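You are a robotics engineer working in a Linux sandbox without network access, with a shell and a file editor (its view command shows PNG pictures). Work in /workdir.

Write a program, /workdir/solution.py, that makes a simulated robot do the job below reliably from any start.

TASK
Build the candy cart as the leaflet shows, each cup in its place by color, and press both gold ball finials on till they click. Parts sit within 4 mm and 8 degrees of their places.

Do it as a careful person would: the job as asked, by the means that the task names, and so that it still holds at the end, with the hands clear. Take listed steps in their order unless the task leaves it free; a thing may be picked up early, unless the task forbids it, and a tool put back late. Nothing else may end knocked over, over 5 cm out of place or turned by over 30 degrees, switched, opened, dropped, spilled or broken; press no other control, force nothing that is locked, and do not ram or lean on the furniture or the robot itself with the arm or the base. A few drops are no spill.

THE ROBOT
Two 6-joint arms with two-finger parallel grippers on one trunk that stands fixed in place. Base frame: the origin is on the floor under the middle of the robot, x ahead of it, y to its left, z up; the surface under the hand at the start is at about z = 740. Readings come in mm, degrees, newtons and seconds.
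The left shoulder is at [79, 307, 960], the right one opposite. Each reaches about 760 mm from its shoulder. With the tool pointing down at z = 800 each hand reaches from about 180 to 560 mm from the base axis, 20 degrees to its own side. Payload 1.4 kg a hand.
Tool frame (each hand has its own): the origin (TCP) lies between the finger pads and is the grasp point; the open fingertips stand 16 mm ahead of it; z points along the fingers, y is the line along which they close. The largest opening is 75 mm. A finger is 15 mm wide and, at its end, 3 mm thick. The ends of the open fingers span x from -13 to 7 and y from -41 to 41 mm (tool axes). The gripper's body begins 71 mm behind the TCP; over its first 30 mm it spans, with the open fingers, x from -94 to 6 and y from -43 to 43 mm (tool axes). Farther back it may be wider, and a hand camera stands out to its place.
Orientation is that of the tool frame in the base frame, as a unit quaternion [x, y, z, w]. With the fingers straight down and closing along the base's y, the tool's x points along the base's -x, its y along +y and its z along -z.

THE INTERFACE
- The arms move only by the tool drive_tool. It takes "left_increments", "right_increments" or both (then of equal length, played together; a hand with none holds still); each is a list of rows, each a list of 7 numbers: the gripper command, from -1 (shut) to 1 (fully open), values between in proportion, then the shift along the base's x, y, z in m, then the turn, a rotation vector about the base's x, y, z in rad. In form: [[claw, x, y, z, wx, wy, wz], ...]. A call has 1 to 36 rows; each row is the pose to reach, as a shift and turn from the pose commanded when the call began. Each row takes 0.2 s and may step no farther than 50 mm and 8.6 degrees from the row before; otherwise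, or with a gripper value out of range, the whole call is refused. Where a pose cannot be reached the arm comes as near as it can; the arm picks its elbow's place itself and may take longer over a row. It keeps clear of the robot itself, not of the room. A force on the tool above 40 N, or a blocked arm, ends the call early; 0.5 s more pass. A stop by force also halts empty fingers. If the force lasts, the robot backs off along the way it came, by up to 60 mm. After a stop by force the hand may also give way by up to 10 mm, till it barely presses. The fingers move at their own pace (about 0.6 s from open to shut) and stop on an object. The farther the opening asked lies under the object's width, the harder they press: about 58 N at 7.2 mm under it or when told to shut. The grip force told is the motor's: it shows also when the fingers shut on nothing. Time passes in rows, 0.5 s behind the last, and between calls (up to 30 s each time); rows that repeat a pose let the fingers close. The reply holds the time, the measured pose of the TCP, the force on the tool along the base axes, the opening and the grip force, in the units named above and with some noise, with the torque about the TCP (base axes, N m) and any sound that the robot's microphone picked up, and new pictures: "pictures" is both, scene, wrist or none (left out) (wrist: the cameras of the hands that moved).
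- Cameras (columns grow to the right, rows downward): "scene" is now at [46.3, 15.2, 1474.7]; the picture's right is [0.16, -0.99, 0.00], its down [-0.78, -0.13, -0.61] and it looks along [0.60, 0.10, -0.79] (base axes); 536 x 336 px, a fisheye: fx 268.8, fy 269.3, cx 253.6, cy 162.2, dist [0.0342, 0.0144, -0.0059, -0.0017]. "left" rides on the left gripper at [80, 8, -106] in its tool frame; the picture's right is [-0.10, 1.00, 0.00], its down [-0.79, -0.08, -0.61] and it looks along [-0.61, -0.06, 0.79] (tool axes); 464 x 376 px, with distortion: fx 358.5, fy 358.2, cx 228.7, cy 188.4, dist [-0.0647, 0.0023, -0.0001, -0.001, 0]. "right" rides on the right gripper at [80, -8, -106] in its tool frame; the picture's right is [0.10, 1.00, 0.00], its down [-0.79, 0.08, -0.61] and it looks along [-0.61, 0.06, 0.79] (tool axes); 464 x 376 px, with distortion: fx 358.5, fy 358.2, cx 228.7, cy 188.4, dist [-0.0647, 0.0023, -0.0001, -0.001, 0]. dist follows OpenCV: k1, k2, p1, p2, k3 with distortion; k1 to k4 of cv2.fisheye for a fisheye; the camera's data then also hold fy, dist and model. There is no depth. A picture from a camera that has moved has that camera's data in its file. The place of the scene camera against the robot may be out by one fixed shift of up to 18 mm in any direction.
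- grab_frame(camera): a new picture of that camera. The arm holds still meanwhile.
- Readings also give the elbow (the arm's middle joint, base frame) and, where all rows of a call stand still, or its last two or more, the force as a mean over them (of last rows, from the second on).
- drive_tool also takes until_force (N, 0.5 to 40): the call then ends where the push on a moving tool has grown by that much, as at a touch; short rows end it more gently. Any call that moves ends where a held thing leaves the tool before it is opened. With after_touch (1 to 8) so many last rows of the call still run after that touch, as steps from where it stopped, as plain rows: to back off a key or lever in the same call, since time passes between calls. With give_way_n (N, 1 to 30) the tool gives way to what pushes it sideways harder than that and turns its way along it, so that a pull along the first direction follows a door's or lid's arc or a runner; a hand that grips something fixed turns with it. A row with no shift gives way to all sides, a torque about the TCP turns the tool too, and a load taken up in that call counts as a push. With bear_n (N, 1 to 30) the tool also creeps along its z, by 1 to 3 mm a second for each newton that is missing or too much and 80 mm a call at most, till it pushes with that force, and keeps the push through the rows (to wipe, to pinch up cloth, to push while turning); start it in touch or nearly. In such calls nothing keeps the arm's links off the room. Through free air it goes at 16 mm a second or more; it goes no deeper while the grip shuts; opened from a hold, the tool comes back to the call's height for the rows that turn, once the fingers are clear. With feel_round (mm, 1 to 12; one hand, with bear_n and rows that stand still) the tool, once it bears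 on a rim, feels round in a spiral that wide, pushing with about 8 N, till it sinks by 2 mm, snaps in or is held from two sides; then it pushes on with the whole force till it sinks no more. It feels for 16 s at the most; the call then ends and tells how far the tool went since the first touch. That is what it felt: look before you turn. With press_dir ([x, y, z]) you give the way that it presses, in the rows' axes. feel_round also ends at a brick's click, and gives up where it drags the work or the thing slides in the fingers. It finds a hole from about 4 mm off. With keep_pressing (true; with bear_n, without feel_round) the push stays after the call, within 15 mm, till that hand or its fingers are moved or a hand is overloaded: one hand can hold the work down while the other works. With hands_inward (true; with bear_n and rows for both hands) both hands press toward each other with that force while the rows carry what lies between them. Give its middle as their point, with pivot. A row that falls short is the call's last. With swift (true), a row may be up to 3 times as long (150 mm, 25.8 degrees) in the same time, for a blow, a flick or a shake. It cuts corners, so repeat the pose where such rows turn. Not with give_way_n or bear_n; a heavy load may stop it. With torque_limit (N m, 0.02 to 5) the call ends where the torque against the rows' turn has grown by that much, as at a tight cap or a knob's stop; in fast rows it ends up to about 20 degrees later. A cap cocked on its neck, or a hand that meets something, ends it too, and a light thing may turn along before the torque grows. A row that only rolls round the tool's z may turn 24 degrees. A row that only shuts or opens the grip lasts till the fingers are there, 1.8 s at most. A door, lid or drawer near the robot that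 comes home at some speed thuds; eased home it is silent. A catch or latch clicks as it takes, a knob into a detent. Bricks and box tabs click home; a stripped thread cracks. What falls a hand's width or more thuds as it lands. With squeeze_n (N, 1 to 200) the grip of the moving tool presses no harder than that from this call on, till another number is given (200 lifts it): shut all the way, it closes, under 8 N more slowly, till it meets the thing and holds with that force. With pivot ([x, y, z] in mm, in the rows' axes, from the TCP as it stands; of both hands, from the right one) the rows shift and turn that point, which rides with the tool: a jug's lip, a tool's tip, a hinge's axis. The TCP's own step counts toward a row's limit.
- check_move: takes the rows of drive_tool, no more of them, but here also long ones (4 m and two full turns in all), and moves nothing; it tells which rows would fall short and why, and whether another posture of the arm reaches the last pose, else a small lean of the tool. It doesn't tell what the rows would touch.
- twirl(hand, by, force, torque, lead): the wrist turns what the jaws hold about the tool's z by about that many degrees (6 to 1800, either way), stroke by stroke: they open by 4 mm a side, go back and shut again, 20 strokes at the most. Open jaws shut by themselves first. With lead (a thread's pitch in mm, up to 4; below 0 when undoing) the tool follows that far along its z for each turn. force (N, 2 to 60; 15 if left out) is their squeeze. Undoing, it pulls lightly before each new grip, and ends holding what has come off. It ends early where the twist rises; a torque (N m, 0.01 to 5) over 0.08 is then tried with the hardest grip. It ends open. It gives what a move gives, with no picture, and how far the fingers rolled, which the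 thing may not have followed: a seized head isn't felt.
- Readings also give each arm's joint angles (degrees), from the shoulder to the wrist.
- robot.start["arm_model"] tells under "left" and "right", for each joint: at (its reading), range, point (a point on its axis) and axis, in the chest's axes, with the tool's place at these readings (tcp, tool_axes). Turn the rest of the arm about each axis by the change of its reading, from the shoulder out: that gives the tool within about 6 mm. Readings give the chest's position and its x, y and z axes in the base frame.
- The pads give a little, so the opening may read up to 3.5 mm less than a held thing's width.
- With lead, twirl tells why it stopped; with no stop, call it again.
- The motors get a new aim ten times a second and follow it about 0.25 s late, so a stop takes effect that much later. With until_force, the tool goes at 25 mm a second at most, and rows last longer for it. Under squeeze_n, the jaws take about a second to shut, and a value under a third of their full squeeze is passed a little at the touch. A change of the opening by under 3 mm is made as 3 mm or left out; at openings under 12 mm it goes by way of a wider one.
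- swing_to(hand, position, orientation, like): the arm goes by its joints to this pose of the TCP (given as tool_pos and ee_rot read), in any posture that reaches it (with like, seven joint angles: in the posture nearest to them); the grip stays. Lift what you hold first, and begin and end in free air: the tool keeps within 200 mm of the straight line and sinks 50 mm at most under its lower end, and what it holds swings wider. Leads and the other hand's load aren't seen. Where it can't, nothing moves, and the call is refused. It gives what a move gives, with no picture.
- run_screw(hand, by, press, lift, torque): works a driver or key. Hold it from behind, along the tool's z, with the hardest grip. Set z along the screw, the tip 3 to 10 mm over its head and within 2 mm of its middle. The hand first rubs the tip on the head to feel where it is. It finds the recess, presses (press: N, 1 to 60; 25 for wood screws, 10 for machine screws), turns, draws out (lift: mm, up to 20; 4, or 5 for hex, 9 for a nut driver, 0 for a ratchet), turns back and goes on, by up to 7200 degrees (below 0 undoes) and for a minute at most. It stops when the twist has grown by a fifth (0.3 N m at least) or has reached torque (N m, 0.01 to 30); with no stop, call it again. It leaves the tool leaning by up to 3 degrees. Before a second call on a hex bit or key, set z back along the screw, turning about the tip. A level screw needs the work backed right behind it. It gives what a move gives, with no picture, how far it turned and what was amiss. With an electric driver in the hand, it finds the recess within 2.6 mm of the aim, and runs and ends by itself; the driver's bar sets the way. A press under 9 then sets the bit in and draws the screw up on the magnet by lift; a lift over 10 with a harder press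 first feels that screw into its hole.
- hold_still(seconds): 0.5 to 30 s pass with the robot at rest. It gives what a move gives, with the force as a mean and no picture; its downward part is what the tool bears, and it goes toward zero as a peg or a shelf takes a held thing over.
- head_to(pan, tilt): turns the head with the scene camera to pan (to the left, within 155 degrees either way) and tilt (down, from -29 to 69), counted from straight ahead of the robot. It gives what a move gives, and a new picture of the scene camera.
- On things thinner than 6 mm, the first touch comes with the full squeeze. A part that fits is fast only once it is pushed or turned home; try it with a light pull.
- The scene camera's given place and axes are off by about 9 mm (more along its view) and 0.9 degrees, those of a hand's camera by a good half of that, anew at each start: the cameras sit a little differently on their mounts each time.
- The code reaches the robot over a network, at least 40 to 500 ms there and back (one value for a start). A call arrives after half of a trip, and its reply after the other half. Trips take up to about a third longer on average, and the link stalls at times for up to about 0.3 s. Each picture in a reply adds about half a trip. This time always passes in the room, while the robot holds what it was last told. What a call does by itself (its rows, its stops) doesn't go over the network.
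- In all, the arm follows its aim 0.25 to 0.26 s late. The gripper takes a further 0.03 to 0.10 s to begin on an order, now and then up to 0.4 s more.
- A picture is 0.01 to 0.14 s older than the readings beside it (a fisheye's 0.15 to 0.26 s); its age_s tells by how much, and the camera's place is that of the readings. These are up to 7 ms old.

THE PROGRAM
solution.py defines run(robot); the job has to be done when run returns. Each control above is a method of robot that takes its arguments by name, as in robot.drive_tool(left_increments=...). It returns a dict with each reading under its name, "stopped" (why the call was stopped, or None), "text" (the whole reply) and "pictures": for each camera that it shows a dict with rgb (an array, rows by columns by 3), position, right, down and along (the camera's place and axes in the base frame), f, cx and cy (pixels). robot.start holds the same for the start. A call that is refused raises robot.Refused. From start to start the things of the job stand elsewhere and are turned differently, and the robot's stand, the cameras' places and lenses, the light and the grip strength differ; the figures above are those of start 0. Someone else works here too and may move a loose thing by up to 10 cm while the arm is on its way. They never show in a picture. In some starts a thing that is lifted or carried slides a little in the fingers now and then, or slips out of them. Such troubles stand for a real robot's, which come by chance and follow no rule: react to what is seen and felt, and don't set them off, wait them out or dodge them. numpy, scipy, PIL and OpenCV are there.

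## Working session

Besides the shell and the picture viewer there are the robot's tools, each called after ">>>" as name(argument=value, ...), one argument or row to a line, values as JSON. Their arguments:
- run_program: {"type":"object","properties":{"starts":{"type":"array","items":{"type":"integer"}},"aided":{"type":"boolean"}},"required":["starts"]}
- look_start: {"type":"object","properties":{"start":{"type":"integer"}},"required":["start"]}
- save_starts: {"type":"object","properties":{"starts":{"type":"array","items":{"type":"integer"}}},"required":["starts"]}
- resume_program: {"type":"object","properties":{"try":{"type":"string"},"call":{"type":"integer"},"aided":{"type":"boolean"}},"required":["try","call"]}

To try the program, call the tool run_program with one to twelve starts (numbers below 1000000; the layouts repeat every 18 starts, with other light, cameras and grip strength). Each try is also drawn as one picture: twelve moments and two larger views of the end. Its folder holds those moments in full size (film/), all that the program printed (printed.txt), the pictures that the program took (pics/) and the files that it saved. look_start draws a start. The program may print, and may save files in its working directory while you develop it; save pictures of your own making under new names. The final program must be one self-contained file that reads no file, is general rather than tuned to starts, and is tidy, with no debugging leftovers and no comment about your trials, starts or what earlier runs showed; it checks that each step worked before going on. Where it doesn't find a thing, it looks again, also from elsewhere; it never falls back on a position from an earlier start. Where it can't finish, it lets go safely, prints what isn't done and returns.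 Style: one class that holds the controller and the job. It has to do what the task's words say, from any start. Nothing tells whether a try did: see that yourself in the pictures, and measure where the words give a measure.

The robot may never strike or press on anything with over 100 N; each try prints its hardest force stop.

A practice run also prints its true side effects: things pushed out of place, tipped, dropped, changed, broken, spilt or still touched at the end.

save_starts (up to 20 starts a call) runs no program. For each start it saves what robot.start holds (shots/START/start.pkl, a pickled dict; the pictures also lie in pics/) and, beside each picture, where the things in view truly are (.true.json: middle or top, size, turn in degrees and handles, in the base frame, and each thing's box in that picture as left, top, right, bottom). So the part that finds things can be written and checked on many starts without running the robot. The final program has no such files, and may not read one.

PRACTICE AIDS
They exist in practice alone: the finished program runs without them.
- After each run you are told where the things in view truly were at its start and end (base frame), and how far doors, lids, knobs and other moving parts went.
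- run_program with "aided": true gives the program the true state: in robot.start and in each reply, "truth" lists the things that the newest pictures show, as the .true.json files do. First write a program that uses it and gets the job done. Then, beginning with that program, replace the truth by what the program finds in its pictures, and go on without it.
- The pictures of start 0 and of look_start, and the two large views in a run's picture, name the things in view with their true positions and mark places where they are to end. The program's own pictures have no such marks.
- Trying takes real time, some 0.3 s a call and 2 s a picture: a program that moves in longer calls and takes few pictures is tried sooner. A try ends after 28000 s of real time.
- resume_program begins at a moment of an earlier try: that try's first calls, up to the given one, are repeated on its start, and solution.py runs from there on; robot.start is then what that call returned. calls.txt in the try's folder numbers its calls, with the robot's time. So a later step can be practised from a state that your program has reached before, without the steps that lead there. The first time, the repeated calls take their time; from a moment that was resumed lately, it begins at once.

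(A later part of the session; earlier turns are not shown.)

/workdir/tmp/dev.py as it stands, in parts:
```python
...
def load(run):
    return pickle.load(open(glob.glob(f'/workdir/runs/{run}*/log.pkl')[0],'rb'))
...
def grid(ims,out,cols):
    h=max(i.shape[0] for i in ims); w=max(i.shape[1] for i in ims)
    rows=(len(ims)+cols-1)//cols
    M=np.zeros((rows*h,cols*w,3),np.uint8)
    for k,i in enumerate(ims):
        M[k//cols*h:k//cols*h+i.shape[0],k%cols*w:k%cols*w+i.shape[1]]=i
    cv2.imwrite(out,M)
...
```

```bash
cd /workdir && cat tmp/kin.py tmp/base0.py tmp/m_parts.py tmp/m_deck2.py tmp/show.py tmp/mont.py tmp/zoom.py
```

```text
import numpy as np
from scipy.spatial.transform import Rotation as Rot
DOWN=np.array([[-1.,0,0],[0,1,0],[0,0,-1]])
def rotv(w):
    a=np.linalg.norm(w)
    if a<1e-12: return np.eye(3)
    k=w/a; K=np.array([[0,-k[2],k[1]],[k[2],0,-k[0]],[-k[1],k[0],0]])
    return np.eye(3)+np.sin(a)*K+(1-np.cos(a))*K@K
def logr(R):
    return Rot.from_matrix(R).as_rotvec()
def rz(a): return rotv(np.radians([0,0,a]))
def ry(a): return rotv(np.radians([0,a,0]))
def rx(a): return rotv(np.radians([a,0,0]))
J=[0,1,3,4,5,6]
class Arm:
    def __init__(s,start,h):
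        m=start['arm_model'][h]; c=np.array(start['chest position']); A=np.array(start['chest axes']).T
        s.q0=np.array(m['at'])[J]; s.lim=np.array(m['range'])[J]
        s.pt=np.array(m['point'])[J]@A.T+c; s.ax=np.array(m['axis'])[J]@A.T
        s.ax/=np.linalg.norm(s.ax,axis=1)[:,None]
        s.p0=A@np.array(m['tcp'])+c
        u,_,v=np.linalg.svd(A@np.array(m['tool_axes']).T); s.R0=u@v
    def fk(s,q,jac=False):
        R=np.eye(3); t=np.zeros(3); P=[];Z=[]
        for i in range(6):
            P.append(R@s.pt[i]+t); Z.append(R@s.ax[i])
            r=rotv(s.ax[i]*np.radians(q[i]-s.q0[i]))
            t=t+R@(s.pt[i]-r@s.pt[i]); R=R@r
        p=R@s.p0+t; R=R@s.R0
        if jac:
            P=np.array(P);Z=np.array(Z)
            return p,R,np.r_[np.cross(Z,p-P).T,Z.T],P
        return p,R
    def ik(s,p,R,q=None,margin=0,it=40):
        q=np.array(s.q0 if q is None else q,float)
        W=np.array([1,1,1,200,200,200.])
        for _ in range(it):
            p1,R1,Jm,_=s.fk(q,True)
            e=np.r_[p-p1,logr(R@R1.T)]*W
            if np.linalg.norm(e)<0.02: break
            A=Jm*W[:,None]
            d=np.degrees(np.linalg.solve(A.T@A+25*np.eye(6),A.T@e))
            d*=min(1,25/np.abs(d).max())
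            q=np.clip(q+d,s.lim[:,0]+margin,s.lim[:,1]-margin)
        return q,np.linalg.norm(e)
import numpy as np
from scipy.spatial.transform import Rotation as Rot
DOWN=np.array([[-1.,0,0],[0,1,0],[0,0,-1]])
def rotv(w):
    a=np.linalg.norm(w)
    if a<1e-12: return np.eye(3)
    k=w/a; K=np.array([[0,-k[2],k[1]],[k[2],0,-k[0]],[-k[1],k[0],0]])
    return np.eye(3)+np.sin(a)*K+(1-np.cos(a))*K@K
def logr(R):
    return Rot.from_matrix(R).as_rotvec()
def rz(a): return rotv(np.radians([0,0,a]))
def ry(a): return rotv(np.radians([0,a,0]))
def rx(a): return rotv(np.radians([a,0,0]))
J=[0,1,3,4,5,6]
class Arm:
    def __init__(s,start,h):
        m=start['arm_model'][h]; c=np.array(start['chest position']); A=np.array(start['chest axes']).T
        s.q0=np.array(m['at'])[J]; s.lim=np.array(m['range'])[J]
        s.pt=np.array(m['point'])[J]@A.T+c; s.ax=np.array(m['axis'])[J]@A.T
        s.ax/=np.linalg.norm(s.ax,axis=1)[:,None]
        s.p0=A@np.array(m['tcp'])+c
        u,_,v=np.linalg.svd(A@np.array(m['tool_axes']).T); s.R0=u@v
    def fk(s,q,jac=False):
        R=np.eye(3); t=np.zeros(3); P=[];Z=[]
        for i in range(6):
            P.append(R@s.pt[i]+t); Z.append(R@s.ax[i])
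            r=rotv(s.ax[i]*np.radians(q[i]-s.q0[i]))
            t=t+R@(s.pt[i]-r@s.pt[i]); R=R@r
        p=R@s.p0+t; R=R@s.R0
        if jac:
            P=np.array(P);Z=np.array(Z)
            return p,R,np.r_[np.cross(Z,p-P).T,Z.T],P
        return p,R
    def ik(s,p,R,q=None,margin=0,it=40):
        q=np.array(s.q0 if q is None else q,float)
        W=np.array([1,1,1,200,200,200.])
        for _ in range(it):
            p1,R1,Jm,_=s.fk(q,True)
            e=np.r_[p-p1,logr(R@R1.T)]*W
            if np.linalg.norm(e)<0.02: break
            A=Jm*W[:,None]
            d=np.degrees(np.linalg.solve(A.T@A+25*np.eye(6),A.T@e))
            d*=min(1,25/np.abs(d).max())
            q=np.clip(q+d,s.lim[:,0]+margin,s.lim[:,1]-margin)
        return q,np.linalg.norm(e)
import cv2, pickle, json, os, time
def campose(start,h):
    p=start['pictures'][h]; R=Rot.from_quat(start[h+'_ee_rot']).as_matrix(); t=np.array(start[h+'_tool_pos'])
    C=np.array([p['right'],p['down'],p['along']]).T
    u,_,v=np.linalg.svd(R.T@C)
    return R.T@(np.array(p['position'])-t), u@v
class B:
    def __init__(s,robot):
        s.r=robot; s.last=robot.start
        s.arm={h:Arm(robot.start,h) for h in ('left','right')}
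        s.q={h:s.arm[h].q0.copy() for h in s.arm}
        s.cam={h:campose(robot.start,h) for h in s.arm}
        s.claw={'left':1.,'right':1.}
        s.log=[]
    def rows(s,h,qs):
        a=s.arm[h]; p0,R0=a.fk(s.q[h]); out=[]
        for q in qs:
            p,R=a.fk(q); out.append([s.claw[h],*((p-p0)/1000),*logr(R@R0.T)])
        return out
    def path(s,h,qs,pictures='none',hold=0,tag='',**k):
        qs=list(qs)+[qs[-1]]*hold
        for i in range(0,len(qs),36):
            part=qs[i:i+36]
            s.last=s.r.drive_tool(**{h+'_increments':s.rows(h,part)},pictures=pictures if i+36>=len(qs) else 'none',**k)
            s.q[h]=np.array(part[-1])
        s.last['qcmd']={k:v.copy() for k,v in s.q.items()}; s.last['tag']=tag
        s.log.append(s.last)
        if s.last['stopped']: print('STOP',tag,s.last['stopped'])
        return s.last
    def jmove(s,h,q,claw=None,**k):
        if claw is not None: s.claw[h]=claw
        q0=s.q[h]; n=1
        while True:
            qs=[q0+(q-q0)*i/n for i in range(n+1)]
            P=[s.arm[h].fk(x) for x in qs]
            if all(np.linalg.norm(a[0]-b[0])<42 and np.degrees(np.linalg.norm(logr(a[1]@b[1].T)))<8 for a,b in zip(P,P[1:])): break
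            n+=1
        return s.path(h,qs[1:],**k)
    def move(s,h,p,R,claw=None,step=40,**k):
        if claw is not None: s.claw[h]=claw
        p0,R0=s.arm[h].fk(s.q[h]); p=np.array(p,float)
        w=logr(R@R0.T)
        n=int(max(1,np.ceil(np.linalg.norm(p-p0)/step),np.ceil(np.degrees(np.linalg.norm(w))/8)))
        q=s.q[h]; qs=[]
        for i in range(1,n+1):
            q,e=s.arm[h].ik(p0+(p-p0)*i/n,rotv(w*i/n)@R0,q); qs.append(q)
            if e>1: print('IK err',e,p)
        return s.path(h,qs,**k)
    def viewq(s,h,X,dist,az,el,up=14,zmin=790):
        d=np.array([np.cos(np.radians(az))*np.cos(np.radians(el)),np.sin(np.radians(az))*np.cos(np.radians(el)),-np.sin(np.radians(el))])
        c=np.array(X)-d*dist; best=None
        r0=np.array([-np.sin(np.radians(az)),np.cos(np.radians(az)),0])
        for roll in sorted(range(-180,180,15),key=abs):
            r=rotv(d*np.radians(roll))@r0
            C=np.array([r,np.cross(d,r),d]).T@rx(-up)
            R=C@s.cam[h][1].T; p=c-R@s.cam[h][0]
            if p[2]<zmin or (p+R@[-94,0,-80])[2]<zmin: continue
            q,e=s.arm[h].ik(p,R,margin=2)
            if e<0.5: return q
    def view(s,h,X,dist,az,el,lift=60,tag='',**k):
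        q=s.viewq(h,X,dist,az,el,**k)
        if q is None: print('no view',h,X,dist,az,el); return
        a=s.arm[h]; q0=s.q[h]
        if lift:
            n=8; qs=[]
            for i in range(1,n+1):
                qq=q0+(q-q0)*i/n; p,R=a.fk(qq)
                qs.append(qq if i==n else a.ik(p+[0,0,lift*min(1,2*np.sin(np.pi*i/n))],R,qq,margin=1)[0])
            full=[]
            for qa,qb in zip([q0]+qs,qs):
                A=a.fk(qa);Bq=a.fk(qb)
                m=int(np.ceil(max(np.linalg.norm(A[0]-Bq[0])/40,np.degrees(np.linalg.norm(logr(A[1]@Bq[1].T)))/7,0.1)))
                full+=[qa+(qb-qa)*j/m for j in range(1,m+1)]
            return s.path(h,full,pictures='wrist',hold=2,tag=tag)
        return s.jmove(h,q,pictures='wrist',hold=2,tag=tag)
    def save(s):
        pickle.dump((s.r.start,s.log),open('log.pkl','wb'))
from dev import *
def pnp(v,P3,uv):
    K=np.array([[v.f,0,v.centre[0]],[0,v.f,v.centre[1]],[0,0,1]])
    ok,r,t=cv2.solvePnP(np.array(P3,float),np.array(uv,float),K,None,flags=cv2.SOLVEPNP_SQPNP)
    return pose(t.ravel())@turn(r.ravel())
TAB=(85,60,45)
def tab(w,d,c,t,x=0): return placed(shift(x)@UPX,prism(mirrored([(w/2-c,-d),(w/2,-d+c),(w/2,-0.05)]),-t/2,t/2,TAB))
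PR=dict(pitch=14,r=7,zc=17,hz=15,hr=2.2,t=6,tw=19.5,td=10,tc=1.2,tt=5.4,tx=48)
def rail(P):
    p=SimpleNamespace(**P)
    o=[(-5.5*p.pitch,0),(5.5*p.pitch,0)]
    for k in range(5,-6,-1):
        a=np.radians(np.linspace(0,180,9))[:9 if k==-5 else 8]; o+=list(np.c_[k*p.pitch+p.pitch/2*np.cos(a),p.zc+p.r*np.sin(a)])
    f=placed(UPX,prism(o,-p.t/2,p.t/2,WHITE,BURNT,[ring(p.hr,k*p.pitch,p.hz,12) for k in range(-5,6)]))
    return solid(f+tab(p.tw,p.td,p.tc,p.tt,p.tx)+tab(p.tw,p.td,p.tc,p.tt,-p.tx))
PU=dict(h=112,t=6,tw=27.5,td=11,tc=1.2,tt=5.4,pr=3,ph=17,pc=1,sz=92,sR=7.5,sr=3.2,**{f'w{i}':w for i,w in enumerate([22,21.7,20.5,18,15,13.3,13,14.5,17.5,20.5,21.7,22,22])})
def upright(P):
    p=SimpleNamespace(**P)
    o=mirrored([(P[f'w{i}'],p.h*i/12) for i in range(13)])
    a=np.radians(90+36*np.arange(10)); r=np.where(np.arange(10)%2,p.sr,p.sR)
    f=placed(UPX,prism(o,-p.t/2,p.t/2,WHITE,BURNT,[np.c_[r*np.cos(a),p.sz+r*np.sin(a)]]))
    f+=lathe([(p.pr,p.h+0.05),(p.pr,p.h+p.ph-p.pc),(p.pr-p.pc,p.h+p.ph),(0,p.h+p.ph)],DOWEL,16)
    return solid(f+tab(p.tw,p.td,p.tc,p.tt))
PW=dict(R=45,ri=36,sw=2.2,rh=13,t=6,hr=11,hl=8,br=6.4,bc=0.8,hc=0.6)
def wheel(P):
    p=SimpleNamespace(**P); holes=[]
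    for k in range(8):
        a,b=np.degrees(np.arcsin(p.sw/p.ri)),np.degrees(np.arcsin(p.sw/p.rh))
        holes.append(np.vstack([ring(p.ri,count=6,start=45*k+a,end=45*k+45-a),ring(p.rh,count=2,start=45*k+45-b,end=45*k+b)]))
    f=prism(ring(p.R,count=64),-p.t/2,p.t/2,PINK,BURNT,holes+[ring(9)])
    f+=lathe([(p.br,-p.hl+p.bc),(p.br+p.bc,-p.hl),(p.hr,-p.hl),(p.hr,p.hl),(p.br+p.bc,p.hl),(p.br,p.hl-p.bc),(p.br,-p.hl+p.bc)],WHITE)
    return solid(placed(UPX,f))
def track(m,W,keys,search=30,cov=spread(8,3),thr=0.45,yaws=(0,),axis=Z):
    obs=[]
    for key in keys:
        v=darkmask(V(*key)); best=None
        for a in yaws:
            r=fit(v,[(m,np.eye(4))],inv(v.frame)@W@turn(axis,a),cov,search=search); r=fit(v,[(m,np.eye(4))],r.frame,cov,search=4)
            if best is None or r.score>best.score: best=r
        print(key,round(best.score,2),best.count,end='; ')
        if best.score>thr and best.count>40: obs.append(dict(view=v,frame=best.frame,key=key))
    print(); return obs
if __name__=='__main__':
    ims=[]
    v=V('008',4); W=v.frame@pnp(v,[(-77,-3,0),(77,-3,0),(-70,-3,15),(70,-3,15),(38,-3,0)],[(49,97.5),(291,217.5),(64.5,78),(292.5,192),(231,188)])
    obs=track(rail(PR),W,[('008',k) for k in (1,2,3,4,5)],thr=0.35)
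    obs+=track(rail(PR),pose((465,405,758))@turn(Z,-90),[('005',0),('005',1)],search=40,thr=0.3)
    P=refine(rail,PR,[k for k in PR if k!='pitch'],obs,sig=1); pickle.dump(P,open('P_rail.pkl','wb'))
    ims+=[overlay(o['view'],[(rail(P),o['frame'])],sc=1.5,crop=8,text=str(o['key'])) for o in obs[-3:]]
    v=V('008',0); W=v.frame@pnp(v,[(22,-3,112),(-22,-3,112),(22,-3,0),(-22,-3,0)],[(277,7),(268,85),(444.5,31),(430,102)])
    obs=track(upright(PU),W,[('008',k) for k in (0,2,6,7,8)],thr=0.3)
    for y in (360,450): obs+=track(upright(PU),pose((530,y,758))@turn(Z,-90),[('005',2),('005',3),('005',4),('007',3)],search=45,thr=0.3)
    P=refine(upright,PU,[k for k in PU if k!='w12'],obs,sig=1.5,iters=7); pickle.dump(P,open('P_upright.pkl','wb'))
    ims+=[overlay(o['view'],[(upright(P),o['frame'])],sc=1.5,crop=8,text=str(o['key'])) for o in (obs[1],obs[3],obs[-2])]
    a=np.radians(90-45*np.arange(8))
    v=V('008',0); W=v.frame@pnp(v,np.c_[36*np.cos(a),np.full(8,-3),36*np.sin(a)],[(207.5,104),(244.5,131),(251.5,174.5),(224.5,211),(183.5,218.5),(145,193.5),(134.5,150.5),(161,111.5)])
    obs=track(wheel(PW),W,[('008',k) for k in (0,1,2,3,4)],thr=0.3)
    obs+=track(wheel(PW),pose((345,353,791))@turn(Z,-90),[('005',1),('006',8),('006',9)],search=40,thr=0.3,yaws=(0,11,22,33),axis=Y)
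    P=refine(wheel,PW,[k for k in PW if k not in('R','hc')],obs,sig=1); pickle.dump(P,open('P_wheel.pkl','wb'))
    ims+=[overlay(o['view'],[(wheel(P),o['frame'])],sc=1.8,crop=8,text=str(o['key'])) for o in obs[-3:]]
    grid(ims,'a.png',3)
from m_deck import *
P=dict(L=214.5,W=96.3,c=4.8,t=11.6,cr=18.6,cx=54,cd=5.6,rl=20,rw=5.8,rx=48,ry=39,uw=5.8,ul=28,ux=95,
 H=65,lx=87,lt=6,lo=44,lo2=40,li=32,li2=24,lz=-32,
 ax=30,az=-20,ar=6.5,al=82,ac=1.2,px=73,pr=2.7,bw=7,bl=48,bz=-32,
 hy=33,ht=6,h0=-152,h0z=-0.5,h1=-130,h1z=-9.5,h2z=-12,h3z=-1,h4=-127.5,h4z=4.5,h5=-128.5,h5z=16,h6=-130.5,h7=-133,h8=-135.5,h8z=16,nz=7,h9=-146,h10=-148.5,h11=-151,tz=22)
def deck(P):
    p=SimpleNamespace(**P); f=top(P)
    leg=[(-p.lo,-p.H),(-p.li,-p.H),(-p.li2,p.lz),(p.li2,p.lz),(p.li,-p.H),(p.lo,-p.H),(p.lo2,-p.t),(-p.lo2,-p.t)]
    hook=[(p.h0,p.h0z),(p.h1,p.h1z),(-p.L/2,p.h2z),(-p.L/2,p.h3z),(p.h4,p.h4z),(p.h5,p.h5z),(p.h6,p.tz),(p.h7,p.tz),(p.h8,p.h8z),(p.h8,p.nz),(p.h9,p.nz),(p.h9,p.h8z),(p.h10,p.tz),(p.h11,p.tz)]
    for s in (-1,1):
        f+=placed(shift(s*p.lx)@UPY,prism(leg,-p.lt/2,p.lt/2,WOOD,BURNT))
        f+=placed(shift(0,s*p.hy)@UPX,prism(hook,-p.ht/2,p.ht/2,WOOD,BURNT))
        a=np.radians(np.arange(16)*22.5); x=p.pr*np.cos(a)
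        f.append(([np.c_[p.ax+x,s*p.px+p.pr*np.sin(a),np.full(16,p.az+p.ar+0.1)]],(40,25,15)))
    f+=placed(shift(p.ax,0,p.az)@UPX,lathe([(0,-p.al),(p.ar-p.ac,-p.al),(p.ar,-p.al+p.ac),(p.ar,-p.bl),(p.ar,p.bl),(p.ar,p.al-p.ac),(p.ar-p.ac,p.al),(0,p.al)],DOWEL))
    f+=prism(oblong(2*p.bw,2*p.bl,p.ax),p.bz,-p.t-0.1,WOOD)
    return solid(f)
if __name__=='__main__':
    F=pickle.load(open('deckposes.pkl','rb')); obs=[]
    for (run,k),T in F.items():
        if (run,k) in (('006',27),('006',15),('006',31),('006',30),('006',14)): continue
        T=T.copy(); T[:3,3]*=54/55
        obs.append(dict(view=darkmask(V(run,k,'left' if run=='006' else None)),frame=T,key=(run,k)))
    P=refine(deck,P,[k for k in P if k!='cx'],obs,iters=6,sig=1.5)
    pickle.dump(P,open('P_deck.pkl','wb')); pickle.dump({o['key']:o['frame'] for o in obs},open('deckposes2.pkl','wb'))
    m=deck(P)
    grid([overlay(o['view'],[(m,o['frame'])],sc=1.7)[-420:] for o in obs if o['key'] in (('007',0),('007',3),('007',9),('004',22),('004',19),('004',21))],'a.png',2)
import sys,pickle,cv2,numpy as np
def load(run):
    import glob
    return pickle.load(open(glob.glob(f'/workdir/runs/{run}*/log.pkl')[0],'rb'))
def grid(ims,out,cols):
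    h=max(i.shape[0] for i in ims); w=max(i.shape[1] for i in ims)
    rows=(len(ims)+cols-1)//cols
    M=np.zeros((rows*h,cols*w,3),np.uint8)
    for k,i in enumerate(ims):
        M[k//cols*h:k//cols*h+i.shape[0],k%cols*w:k%cols*w+i.shape[1]]=i
    cv2.imwrite(out,M)
if __name__=='__main__':
    run,out,cols,sc,H=sys.argv[1],sys.argv[2],int(sys.argv[3]),float(sys.argv[4]),int(sys.argv[5])
    st,log=load(run); log=[r for r in log if r.get('pictures')]
    ims=[]
    for k in eval('np.r_['+sys.argv[6]+']'):
      for c,p in log[k]['pictures'].items():
        im=p['rgb'][:H,:,::-1].astype(np.float32)
        im=255*np.clip(im/np.percentile(im,99.7),0,1)**0.8
        im=cv2.resize(im.astype(np.uint8),None,fx=sc,fy=sc,interpolation=cv2.INTER_CUBIC)
        if c!='scene': im=np.ascontiguousarray(im[::-1,::-1])
        cv2.putText(im,f"{k} {log[k].get('tag','')}",(3,14),0,0.5,(0,255,255),1)
        ims.append(im)
    grid(ims,out,cols)
import sys, cv2, numpy as np
def mont(files, out, cols=3, scale=1.0):
    ims=[cv2.imread(f) for f in files]
    ims=[cv2.resize(i,None,fx=scale,fy=scale,interpolation=cv2.INTER_CUBIC) for i in ims]
    h=max(i.shape[0] for i in ims); w=max(i.shape[1] for i in ims)
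    rows=(len(ims)+cols-1)//cols
    M=np.zeros((rows*h,cols*w,3),np.uint8)
    for k,i in enumerate(ims):
        M[k//cols*h:k//cols*h+i.shape[0],k%cols*w:k%cols*w+i.shape[1]]=i
    cv2.imwrite(out,M)
if __name__=='__main__':
    mont(sys.argv[4:],sys.argv[1],int(sys.argv[2]),float(sys.argv[3]))
from dev import *
from scipy.optimize import least_squares
def show(run,k,x0,x1,y0,y1,sc):
    v=V(run,k); im=np.ascontiguousarray(cv2.resize(bright(v.image[y0:y1,x0:x1],0.8),None,fx=sc,fy=sc,interpolation=cv2.INTER_CUBIC)[...,::-1])
    for x in range(-(-x0//20)*20,x1,20):
        cv2.putText(im,str(x),(int((x-x0+.5)*sc)-10,12),0,0.4,(0,255,255),1)
        for y in range(-(-y0//20)*20,y1,20): cv2.circle(im,(int((x-x0+.5)*sc),int((y-y0+.5)*sc)),1,(255,0,0),-1)
    for y in range(-(-y0//20)*20,y1,20): cv2.putText(im,str(y),(0,int((y-y0+.5)*sc)+4),0,0.4,(0,255,255),1)
    return im
if __name__=='__main__':
    grid([show('008',4,30,480,30,240,3.6),show('008',0,80,480,0,240,3.6)],'a.png',1)
```

View /workdir/start0/pics/000_scene.png

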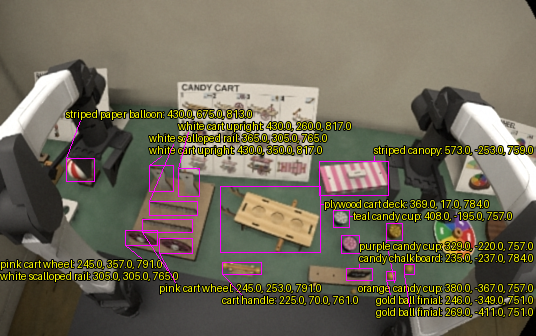

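```bash
cd /workdir && cat solution.py | tail -50; ls shots/0 shots/0/pics; python3 - <<'E'
import json
d=json.load(open('/workdir/shots/0/pics/000_scene.true.json')) if False else None
import glob
f=sorted(glob.glob('/workdir/shots/0/**/*.true.json',recursive=True)); print(f)
d=json.load(open([x for x in f if 'scene' in x][0]))
for t in (d if isinstance(d,list) else d.get('things',d)): print(json.dumps(t)[:330])
E
```

```text
                qq=q0+(q-q0)*i/n; p,R=a.fk(qq)
                qs.append(qq if i==n else a.ik(p+[0,0,lift*min(1,2*np.sin(np.pi*i/n))],R,qq,margin=1)[0])
            full=[]
            for qa,qb in zip([q0]+qs,qs):
                A=a.fk(qa);Bq=a.fk(qb)
                m=int(np.ceil(max(np.linalg.norm(A[0]-Bq[0])/40,np.degrees(np.linalg.norm(logr(A[1]@Bq[1].T)))/7,0.1)))
                full+=[qa+(qb-qa)*j/m for j in range(1,m+1)]
            return s.path(h,full,pictures='wrist',hold=2,tag=tag)
        return s.jmove(h,q,pictures='wrist',hold=2,tag=tag)
    def save(s):
        pickle.dump((s.r.start,s.log),open('log.pkl','wb'))
def servo(b,h,p,R,n=3,**k):
    p=np.array(p,float); c=p.copy()
    b.move(h,c,R,hold=1,**k)
    for i in range(n):
        e=p-np.array(b.last[h+'_tool_pos'])
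        if np.linalg.norm(e)<1: break
        c=c+0.8*e; b.move(h,c,R,hold=1)
    return c
def run(robot):
    b=B(robot)
    for X in ([385,585,745],[485,610,745],[385,700,745]):
        for az,el,d in ((30,85,220),(70,70,210),(10,60,200)):
            b.view('left',X,d,az,el,tag='flat',zmin=785,up=10,lift=40)
    b.move('left',[250,500,1000],DOWN)
    b.move('left',[300,300,1000],ry(-15)@DOWN)
    h='right'
    for name,P,R,S,R2,c,d in (('board',[335,-137,800],rz(90)@DOWN,[380,-90,900],rz(10)@DOWN,[0,0,-30],230),
        ('ball',[292,-238,757],DOWN,[380,-90,900],rx(70)@DOWN,[0,0,0],215),
        ('canopy',[525,-199,779],ry(-10)@DOWN,[400,-110,950],rx(70)@DOWN,[0,30,0],330)):
        P=np.array(P,float)
        b.move(h,P*[1,1,0]+[0,0,900],R,claw=1 if name=='canopy' else 0.3)
        servo(b,h,P+[0,0,40],R)
        c0=servo(b,h,P,R,step=10)
        b.move(h,c0,R,pictures='wrist',tag=name)
        b.move(h,c0,R,claw=-1,hold=3,pictures='wrist',tag=name)
        print(name,b.last[h+'_width'],b.last[h+'_tool_pos'])
        b.move(h,c0+[0,0,30],R,step=10)
        b.move(h,c0*[1,1,0]+[0,0,900],R,pictures='wrist',tag=name)
        b.move(h,S,R2)
        for az,el in ((-90,25),(-75,35)):
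            b.view('left',np.array(S)+c,d,az,el,tag=name,zmin=830,up=8,lift=0)
        b.move('left',[300,300,1000],ry(-15)@DOWN)
        b.move(h,c0*[1,1,0]+[0,0,900],R)
        if name=='board':
            b.move(h,[440,-300,900],R); b.move(h,[440,-300,810],rx(25)@DOWN); b.move(h,[440,-300,810],rx(25)@DOWN,claw=0.5,hold=4); b.move(h,[440,-300,900],DOWN,claw=1)
            b.view(h,[440,-290,745],200,0,80,tag=name,zmin=800,lift=0); b.view(h,[440,-290,745],190,30,60,tag=name,zmin=800,lift=0)
        else:
            b.move(h,c0,R); b.move(h,c0,R,claw=1,hold=3); b.move(h,c0+[0,0,100],R)
    b.save()
shots/0:
pics
start.pkl

shots/0/pics:
000_left.json
000_left.png
000_left.true.json
000_right.json
000_right.png
000_right.true.json
000_scene.json
000_scene.png
000_scene.true.json
['/workdir/shots/0/pics/000_left.true.json', '/workdir/shots/0/pics/000_right.true.json', '/workdir/shots/0/pics/000_scene.true.json']
{"name": "plywood cart deck", "centre": [369.0, 17.0, 784.0], "size": [260.0, 164.0, 88.0], "yaw": -103.0, "tilt": 0, "foot_top_z": [740.0, 828.0], "box": [220, 186, 320, 252]}
{"name": "pink cart wheel", "centre": [245.0, 357.0, 791.0], "size": [90.0, 90.0, 16.0], "yaw": -90.0, "tilt": 90, "foot_top_z": [740.0, 841.0], "box": [125, 230, 157, 245]}
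{"name": "white scalloped rail", "centre": [305.0, 305.0, 765.0], "size": [154.0, 6.0, 34.0], "yaw": -90.0, "tilt": 0, "foot_top_z": [747.0, 782.0], "box": [142, 219, 192, 232]}
{"name": "white cart upright", "centre": [430.0, 350.0, 817.0], "size": [44.0, 6.0, 140.0], "yaw": -90.0, "tilt": 0, "foot_top_z": [747.0, 887.0], "box": [149, 165, 173, 191]}
{"name": "pink cart wheel", "centre": [245.0, 253.0, 791.0], "size": [90.0, 90.0, 16.0], "yaw": -90.0, "tilt": 90, "foot_top_z": [740.0, 841.0], "box": [159, 238, 192, 253]}
{"name": "white scalloped rail", "centre": [365.0, 305.0, 765.0], "size": [154.0, 6.0, 34.0], "yaw": -90.0, "tilt": 0, "foot_top_z": [747.0, 782.0], "box": [149, 201, 197, 215]}
{"name": "white cart upright", "centre": [430.0, 260.0, 817.0], "size": [44.0, 6.0, 140.0], "yaw": -90.0, "tilt": 0, "foot_top_z": [747.0, 887.0], "box": [178, 168, 199, 196]}
{"name": "teal candy cup", "centre": [408.0, -195.0, 757.0], "size": [44.0, 44.0, 34.0], "yaw": -49.0, "tilt": 0, "foot_top_z": [740.0, 774.0], "box": [333, 210, 349, 227]}
{"name": "orange candy cup", "centre": [380.0, -367.0, 757.0], "size": [44.0, 44.0, 34.0], "yaw": -97.0, "tilt": 0, "foot_top_z": [740.0, 774.0], "box": [386, 223, 402, 240]}
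{"name": "purple candy cup", "centre": [329.0, -220.0, 757.0], "size": [44.0, 44.0, 34.0], "yaw": 15.0, "tilt": 0, "foot_top_z": [740.0, 774.0], "box": [341, 235, 359, 253]}
{"name": "striped canopy", "centre": [573.0, -253.0, 759.0], "size": [234.0, 100.0, 39.0], "yaw": -75.0, "tilt": 0, "foot_top_z": [740.0, 779.0], "box": [319, 161, 388, 195]}
{"name": "candy chalkboard", "centre": [235.0, -237.0, 784.0], "size": [60.0, 4.0, 69.0], "yaw": -90.0, "tilt": 0, "foot_top_z": [749.0, 818.0], "box": [346, 268, 372, 280]}
{"name": "cart handle", "centre": [225.0, 70.0, 761.0], "size": [18.0, 18.0, 103.0], "yaw": 0.0, "tilt": 90, "foot_top_z": [750.0, 772.0], "box": [222, 262, 261, 274]}
{"name": "gold ball finial", "centre": [246.0, -349.0, 751.0], "size": [23.0, 23.0, 22.0], "yaw": -81.0, "tilt": 0, "foot_top_z": [740.0, 762.0], "box": [386, 271, 395, 280]}
{"name": "gold ball finial", "centre": [269.0, -411.0, 751.0], "size": [23.0, 23.0, 22.0], "yaw": -25.0, "tilt": 0, "foot_top_z": [740.0, 762.0], "box": [404, 264, 414, 274]}
{"name": "striped paper balloon", "centre": [430.0, 675.0, 813.0], "size": [100.0, 100.0, 132.0], "yaw": -90.0, "tilt": 0, "foot_top_z": [747.0, 879.0], "box": [66, 158, 94, 181]}
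```

```bash
cd /workdir && python3 tmp/show.py 005 tmp/a.png 4 1.1 376 "5:18" && python3 tmp/show.py 008 tmp/b.png 4 1.1 376 "9:24"
```

```text
(no output)
```

View /workdir/tmp/a.png

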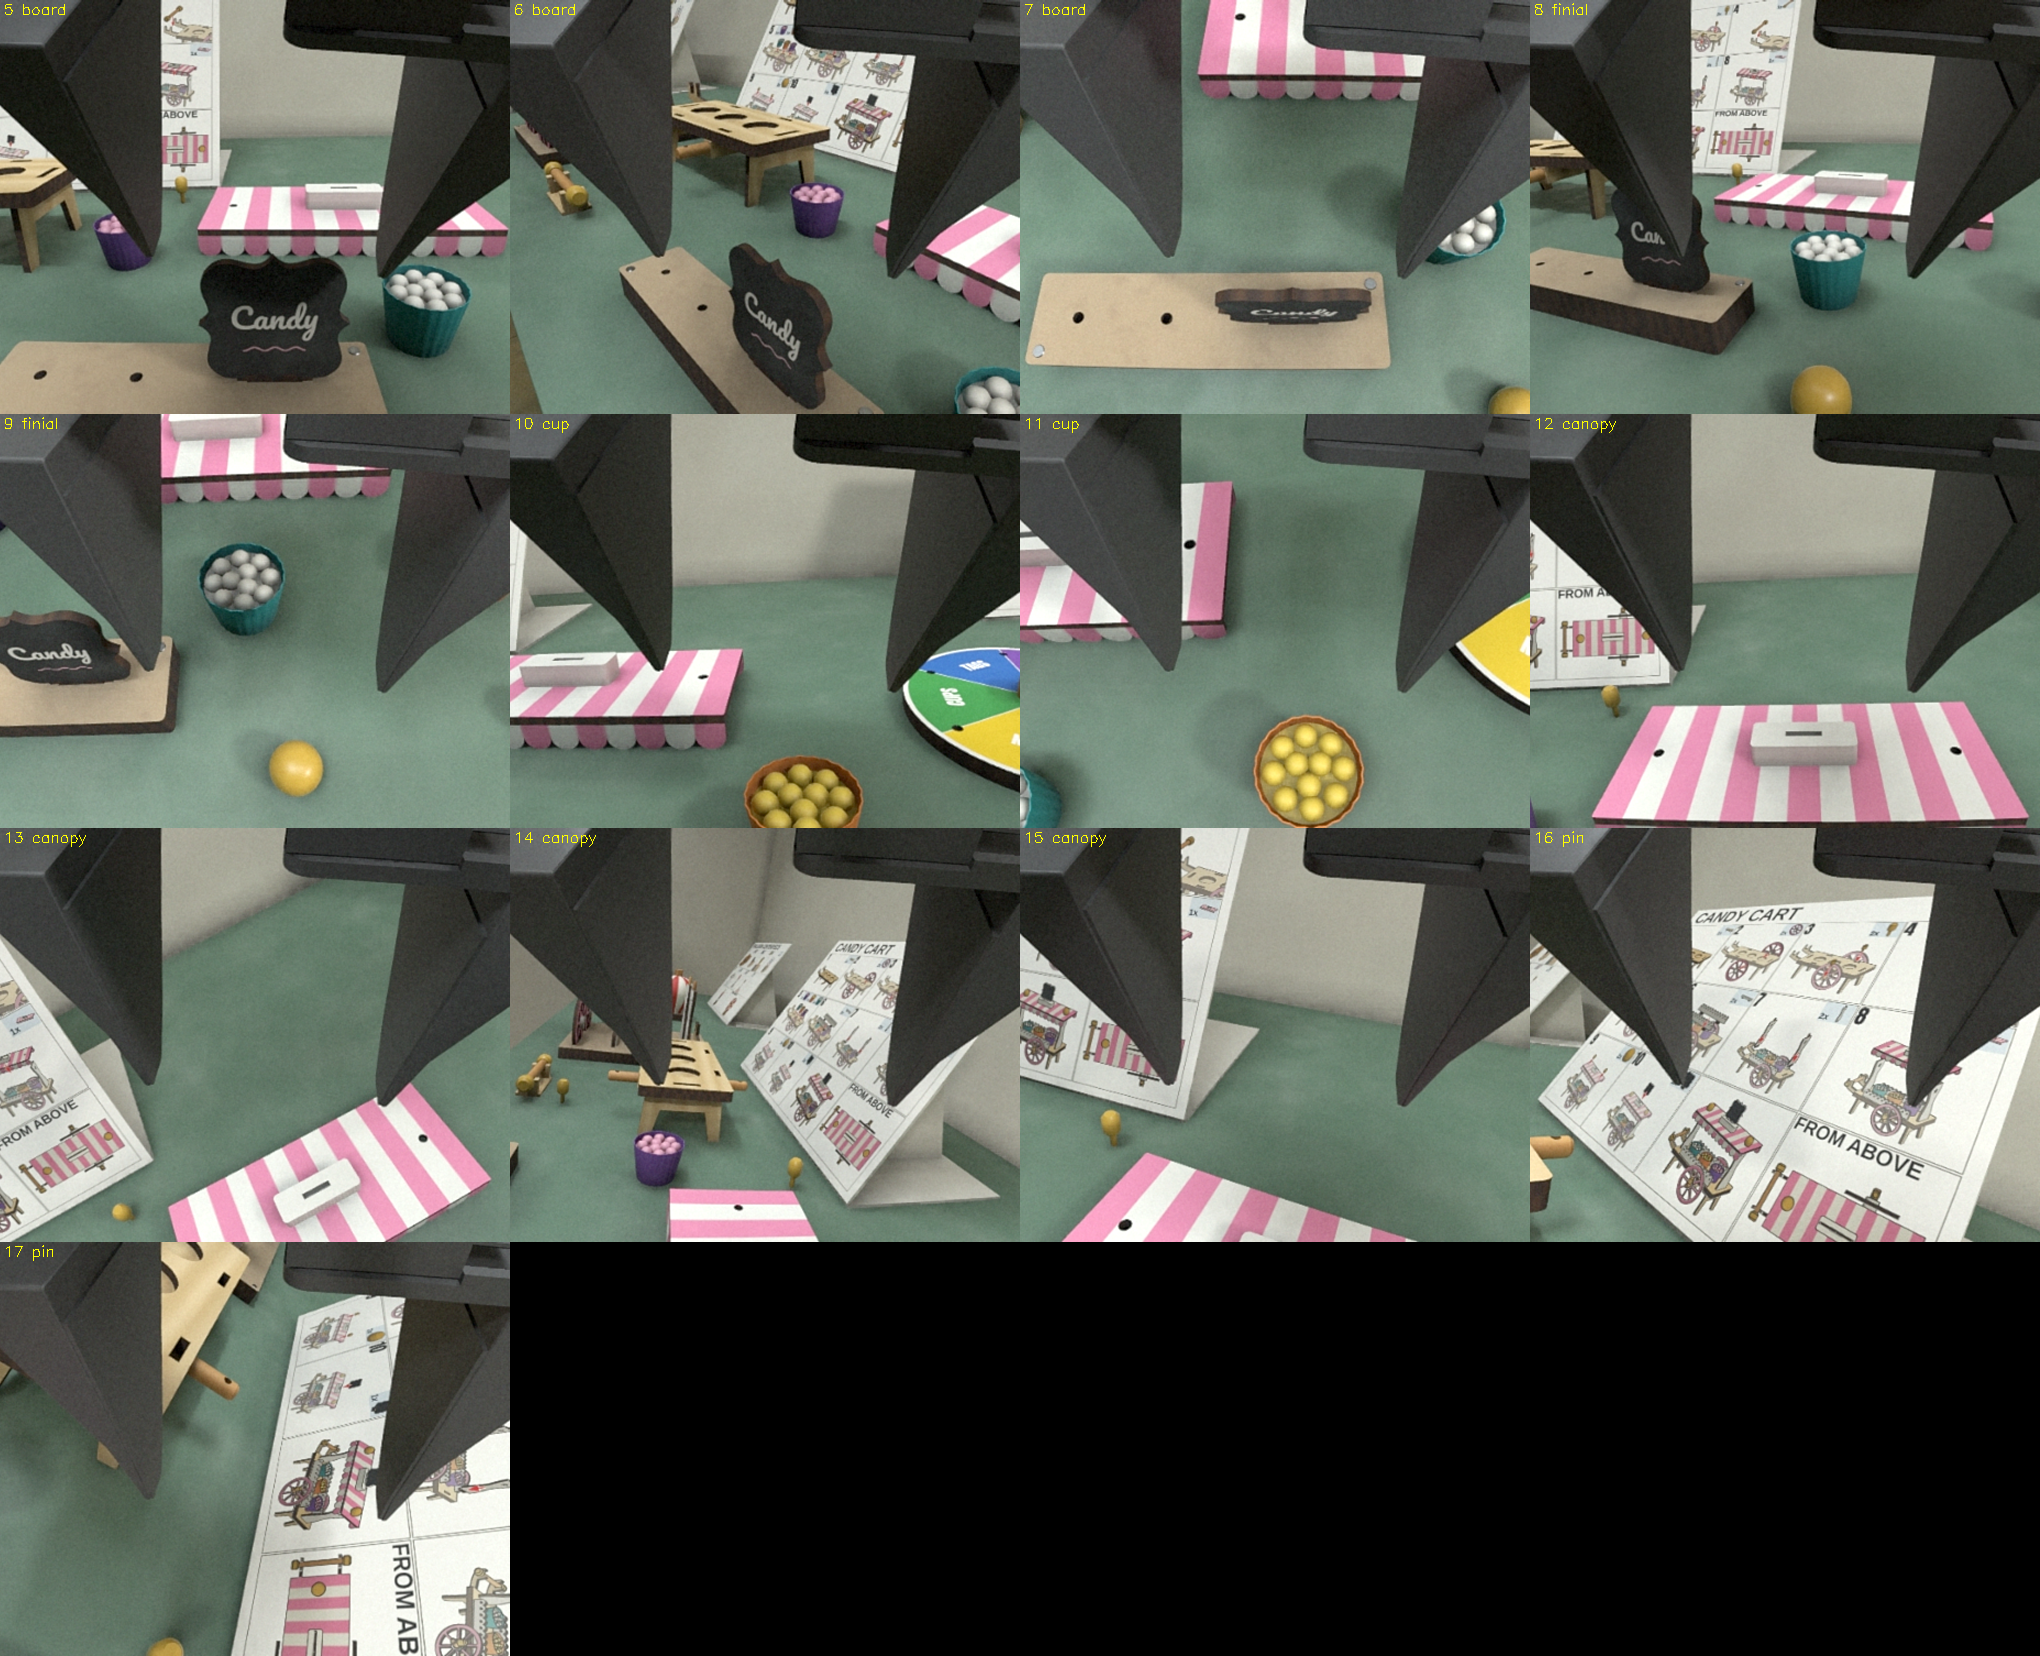

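View /workdir/tmp/b.png

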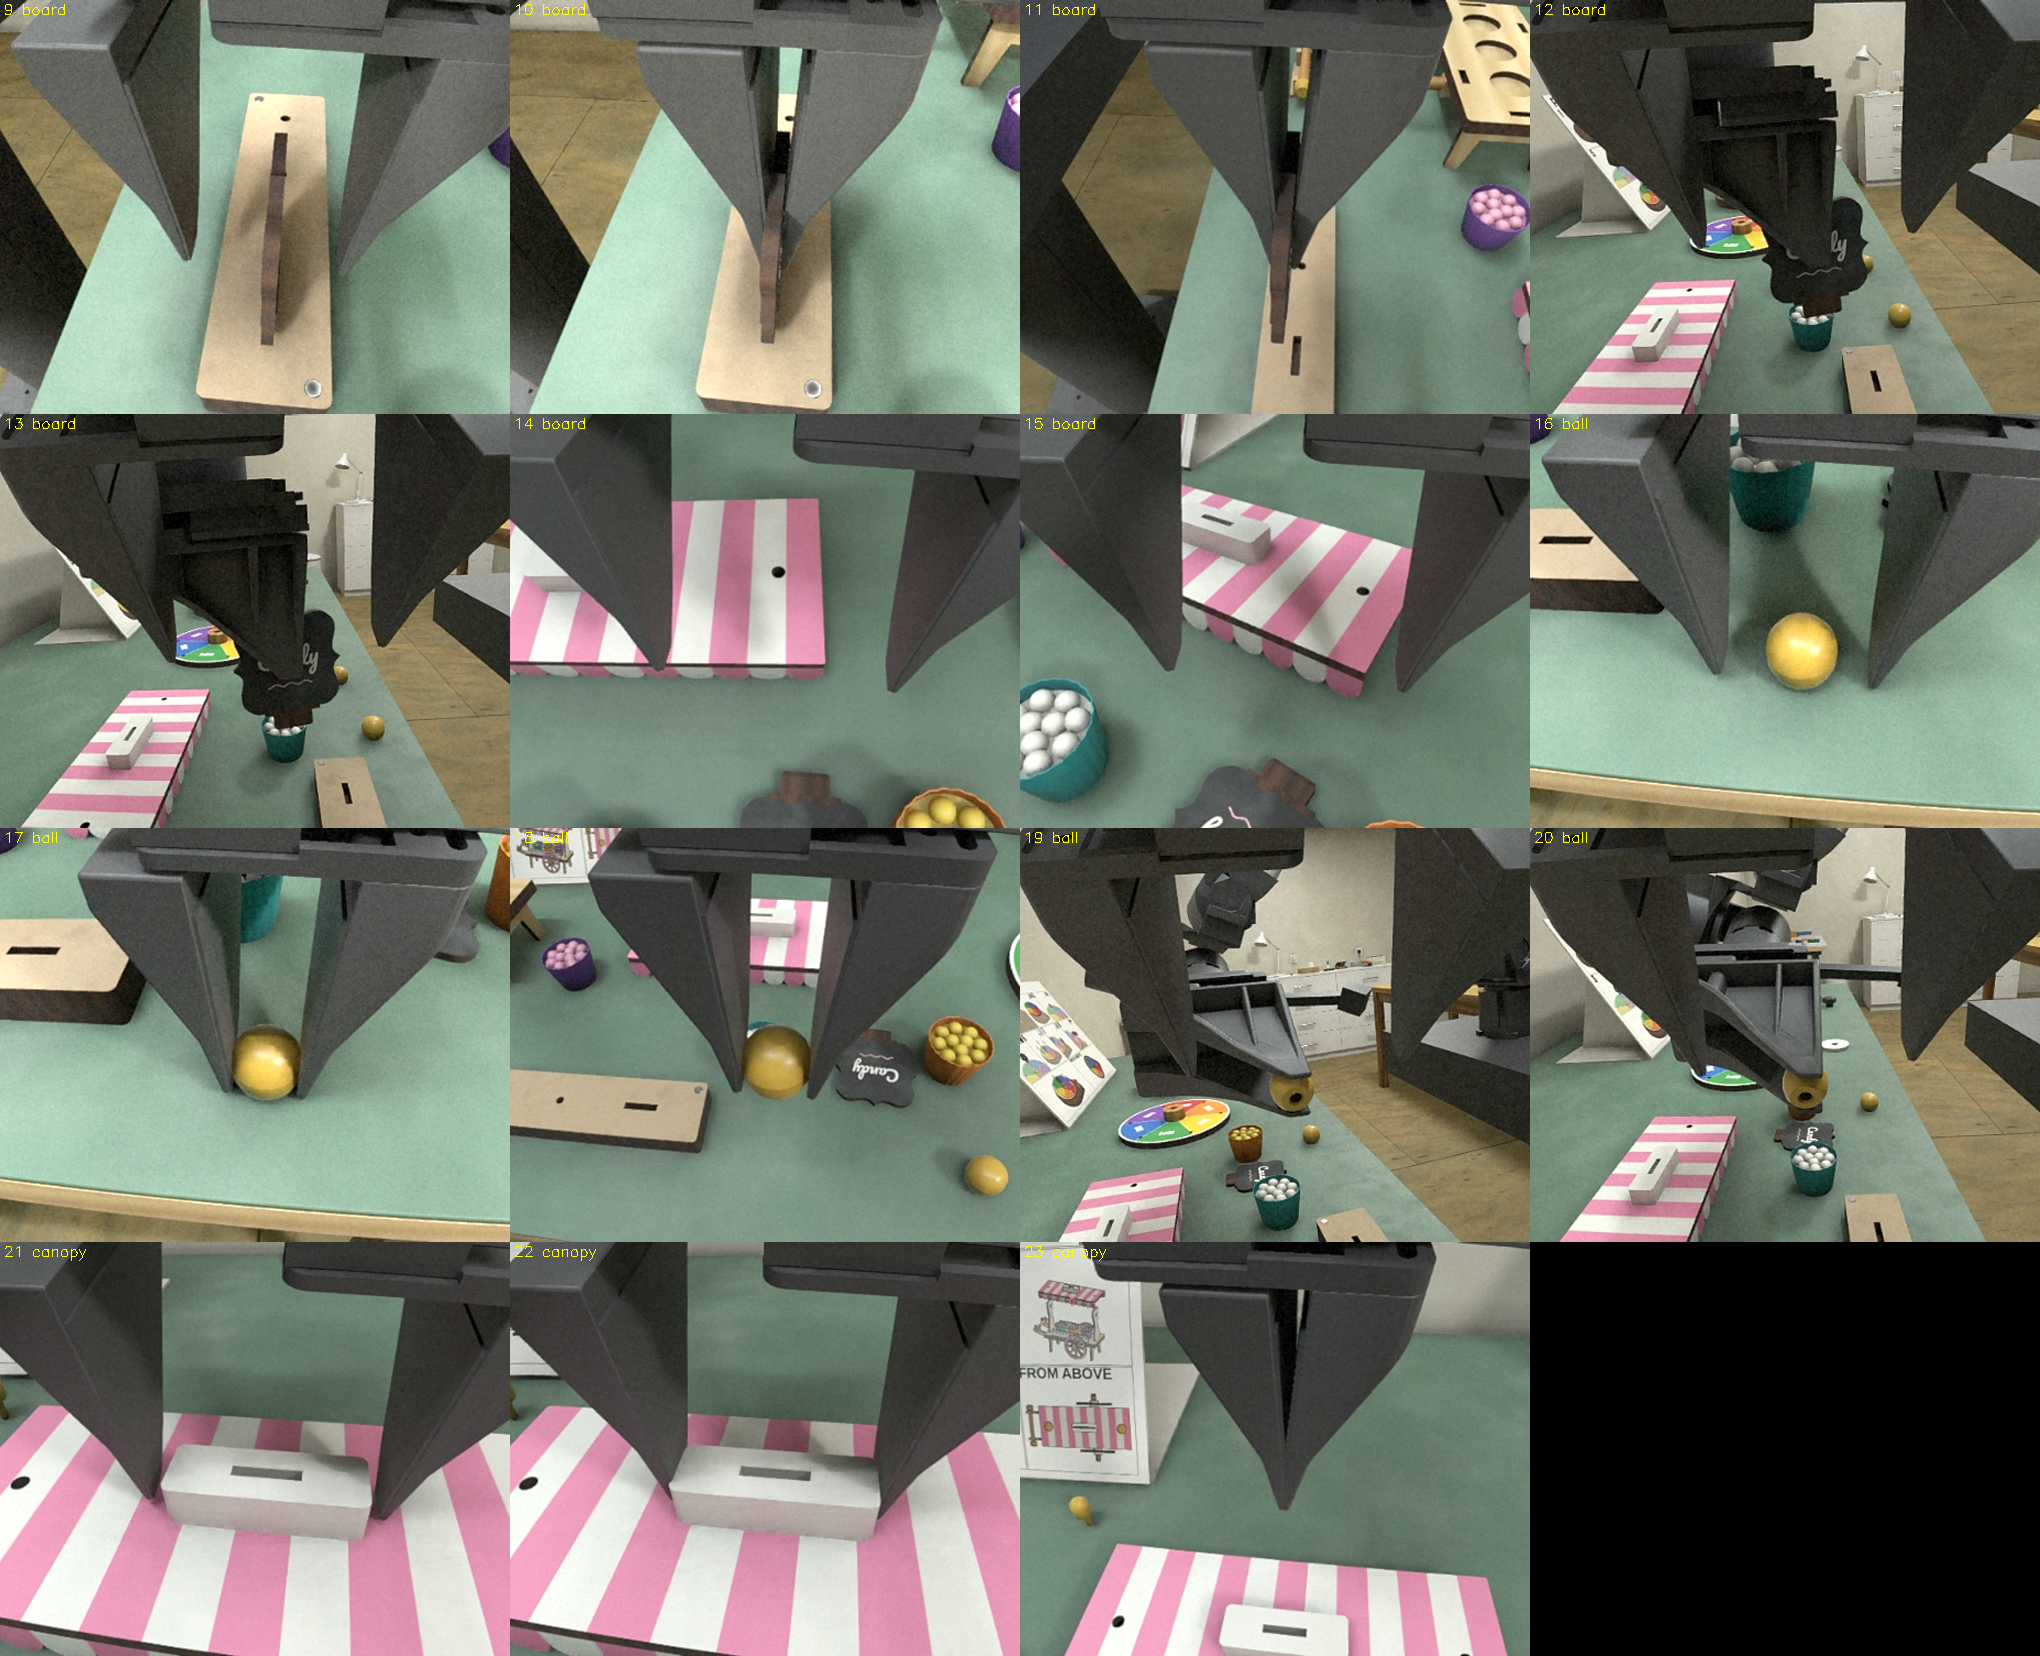

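```bash
cd /workdir && cat > tmp/layouts.py <<'E'
import json,glob,numpy as np,cv2
def things(s):
    out=[]
    for f in sorted(glob.glob(f'/workdir/shots/{s}/pics/*.true.json')):
        d=json.load(open(f)); d=d if isinstance(d,list) else d.get('things',d)
        for t in d:
            if not any(t['name']==u['name'] and np.allclose(t['centre'],u['centre'],atol=3) for u in out): out.append(t)
    return out
if __name__=='__main__':
    ims=[]; sc=0.42
    names=set()
    for s in range(18):
        im=np.full((int(850*sc),int(1200*sc),3),255,np.uint8)
        P=lambda p:(int((580-p[1])*sc),int((850-p[0])*sc))
        for y in (300,-300):
            for r in (480,610): cv2.circle(im,P((60,y)),int(r*sc),(210,210,210),1)
        for x in range(200,900,100): cv2.line(im,P((x,20)),P((x,-20)),(150,150,150),1)
        for t in things(s):
            n=t['name']; names.add(n); c=np.array(t['centre'][:2]); a=np.radians(t['yaw']); L,W,H=t['size']
            if 'wheel' in n and 'cart' in n: W=16
            if 'handle' in n and 'cart' in n: L,W=18,103
            u=np.array([np.cos(a),np.sin(a)]); v=np.array([-u[1],u[0]])
            col=(0,0,0)
            for k,cc in (('teal',(150,150,0)),('orange',(0,130,255)),('purple',(200,0,150)),('pin ',(0,0,255)),('axle',(0,0,255)),('finial',(0,180,200)),('canopy',(180,100,255)),('deck',(0,90,160))):
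                if k in n+' ': col=cc
            if 'deck' in n:
                o=c+23*u
                for (x0,x1,y0,y1) in ((-107,107,-48,48),(24,36,-82,82),(-153,-107,30,36),(-153,-107,-36,-30)):
                    cv2.polylines(im,[np.array([P(o+x*u+y*v) for x,y in ((x0,y0),(x1,y0),(x1,y1),(x0,y1))])],True,col,1)
            elif 'cup' in n or 'finial' in n or 'axle' in n: cv2.circle(im,P(c),int(L/2*sc+1),col,-1)
            else: cv2.polylines(im,[np.array([P(c+i*L/2*u+j*W/2*v) for i,j in ((1,1),(-1,1),(-1,-1),(1,-1))])],True,col,1)
        cv2.putText(im,str(s),(5,20),0,0.7,(0,0,255),2); cv2.rectangle(im,(0,0),(im.shape[1]-1,im.shape[0]-1),(0,0,0),1)
        ims.append(im[:int(720*sc)])
    from show import grid
    grid(ims,'/workdir/tmp/a.png',4); print(names)
E
cd tmp && python3 layouts.py
```

```text
{'striped canopy', 'orange candy cup', 'plywood cart deck', 'striped paper balloon', 'gold axle pin', 'white cart upright', 'white scalloped rail', 'purple candy cup', 'candy chalkboard', 'cart handle', 'gold ball finial', 'white bearing disc', 'pink cart wheel', 'teal candy cup'}
```

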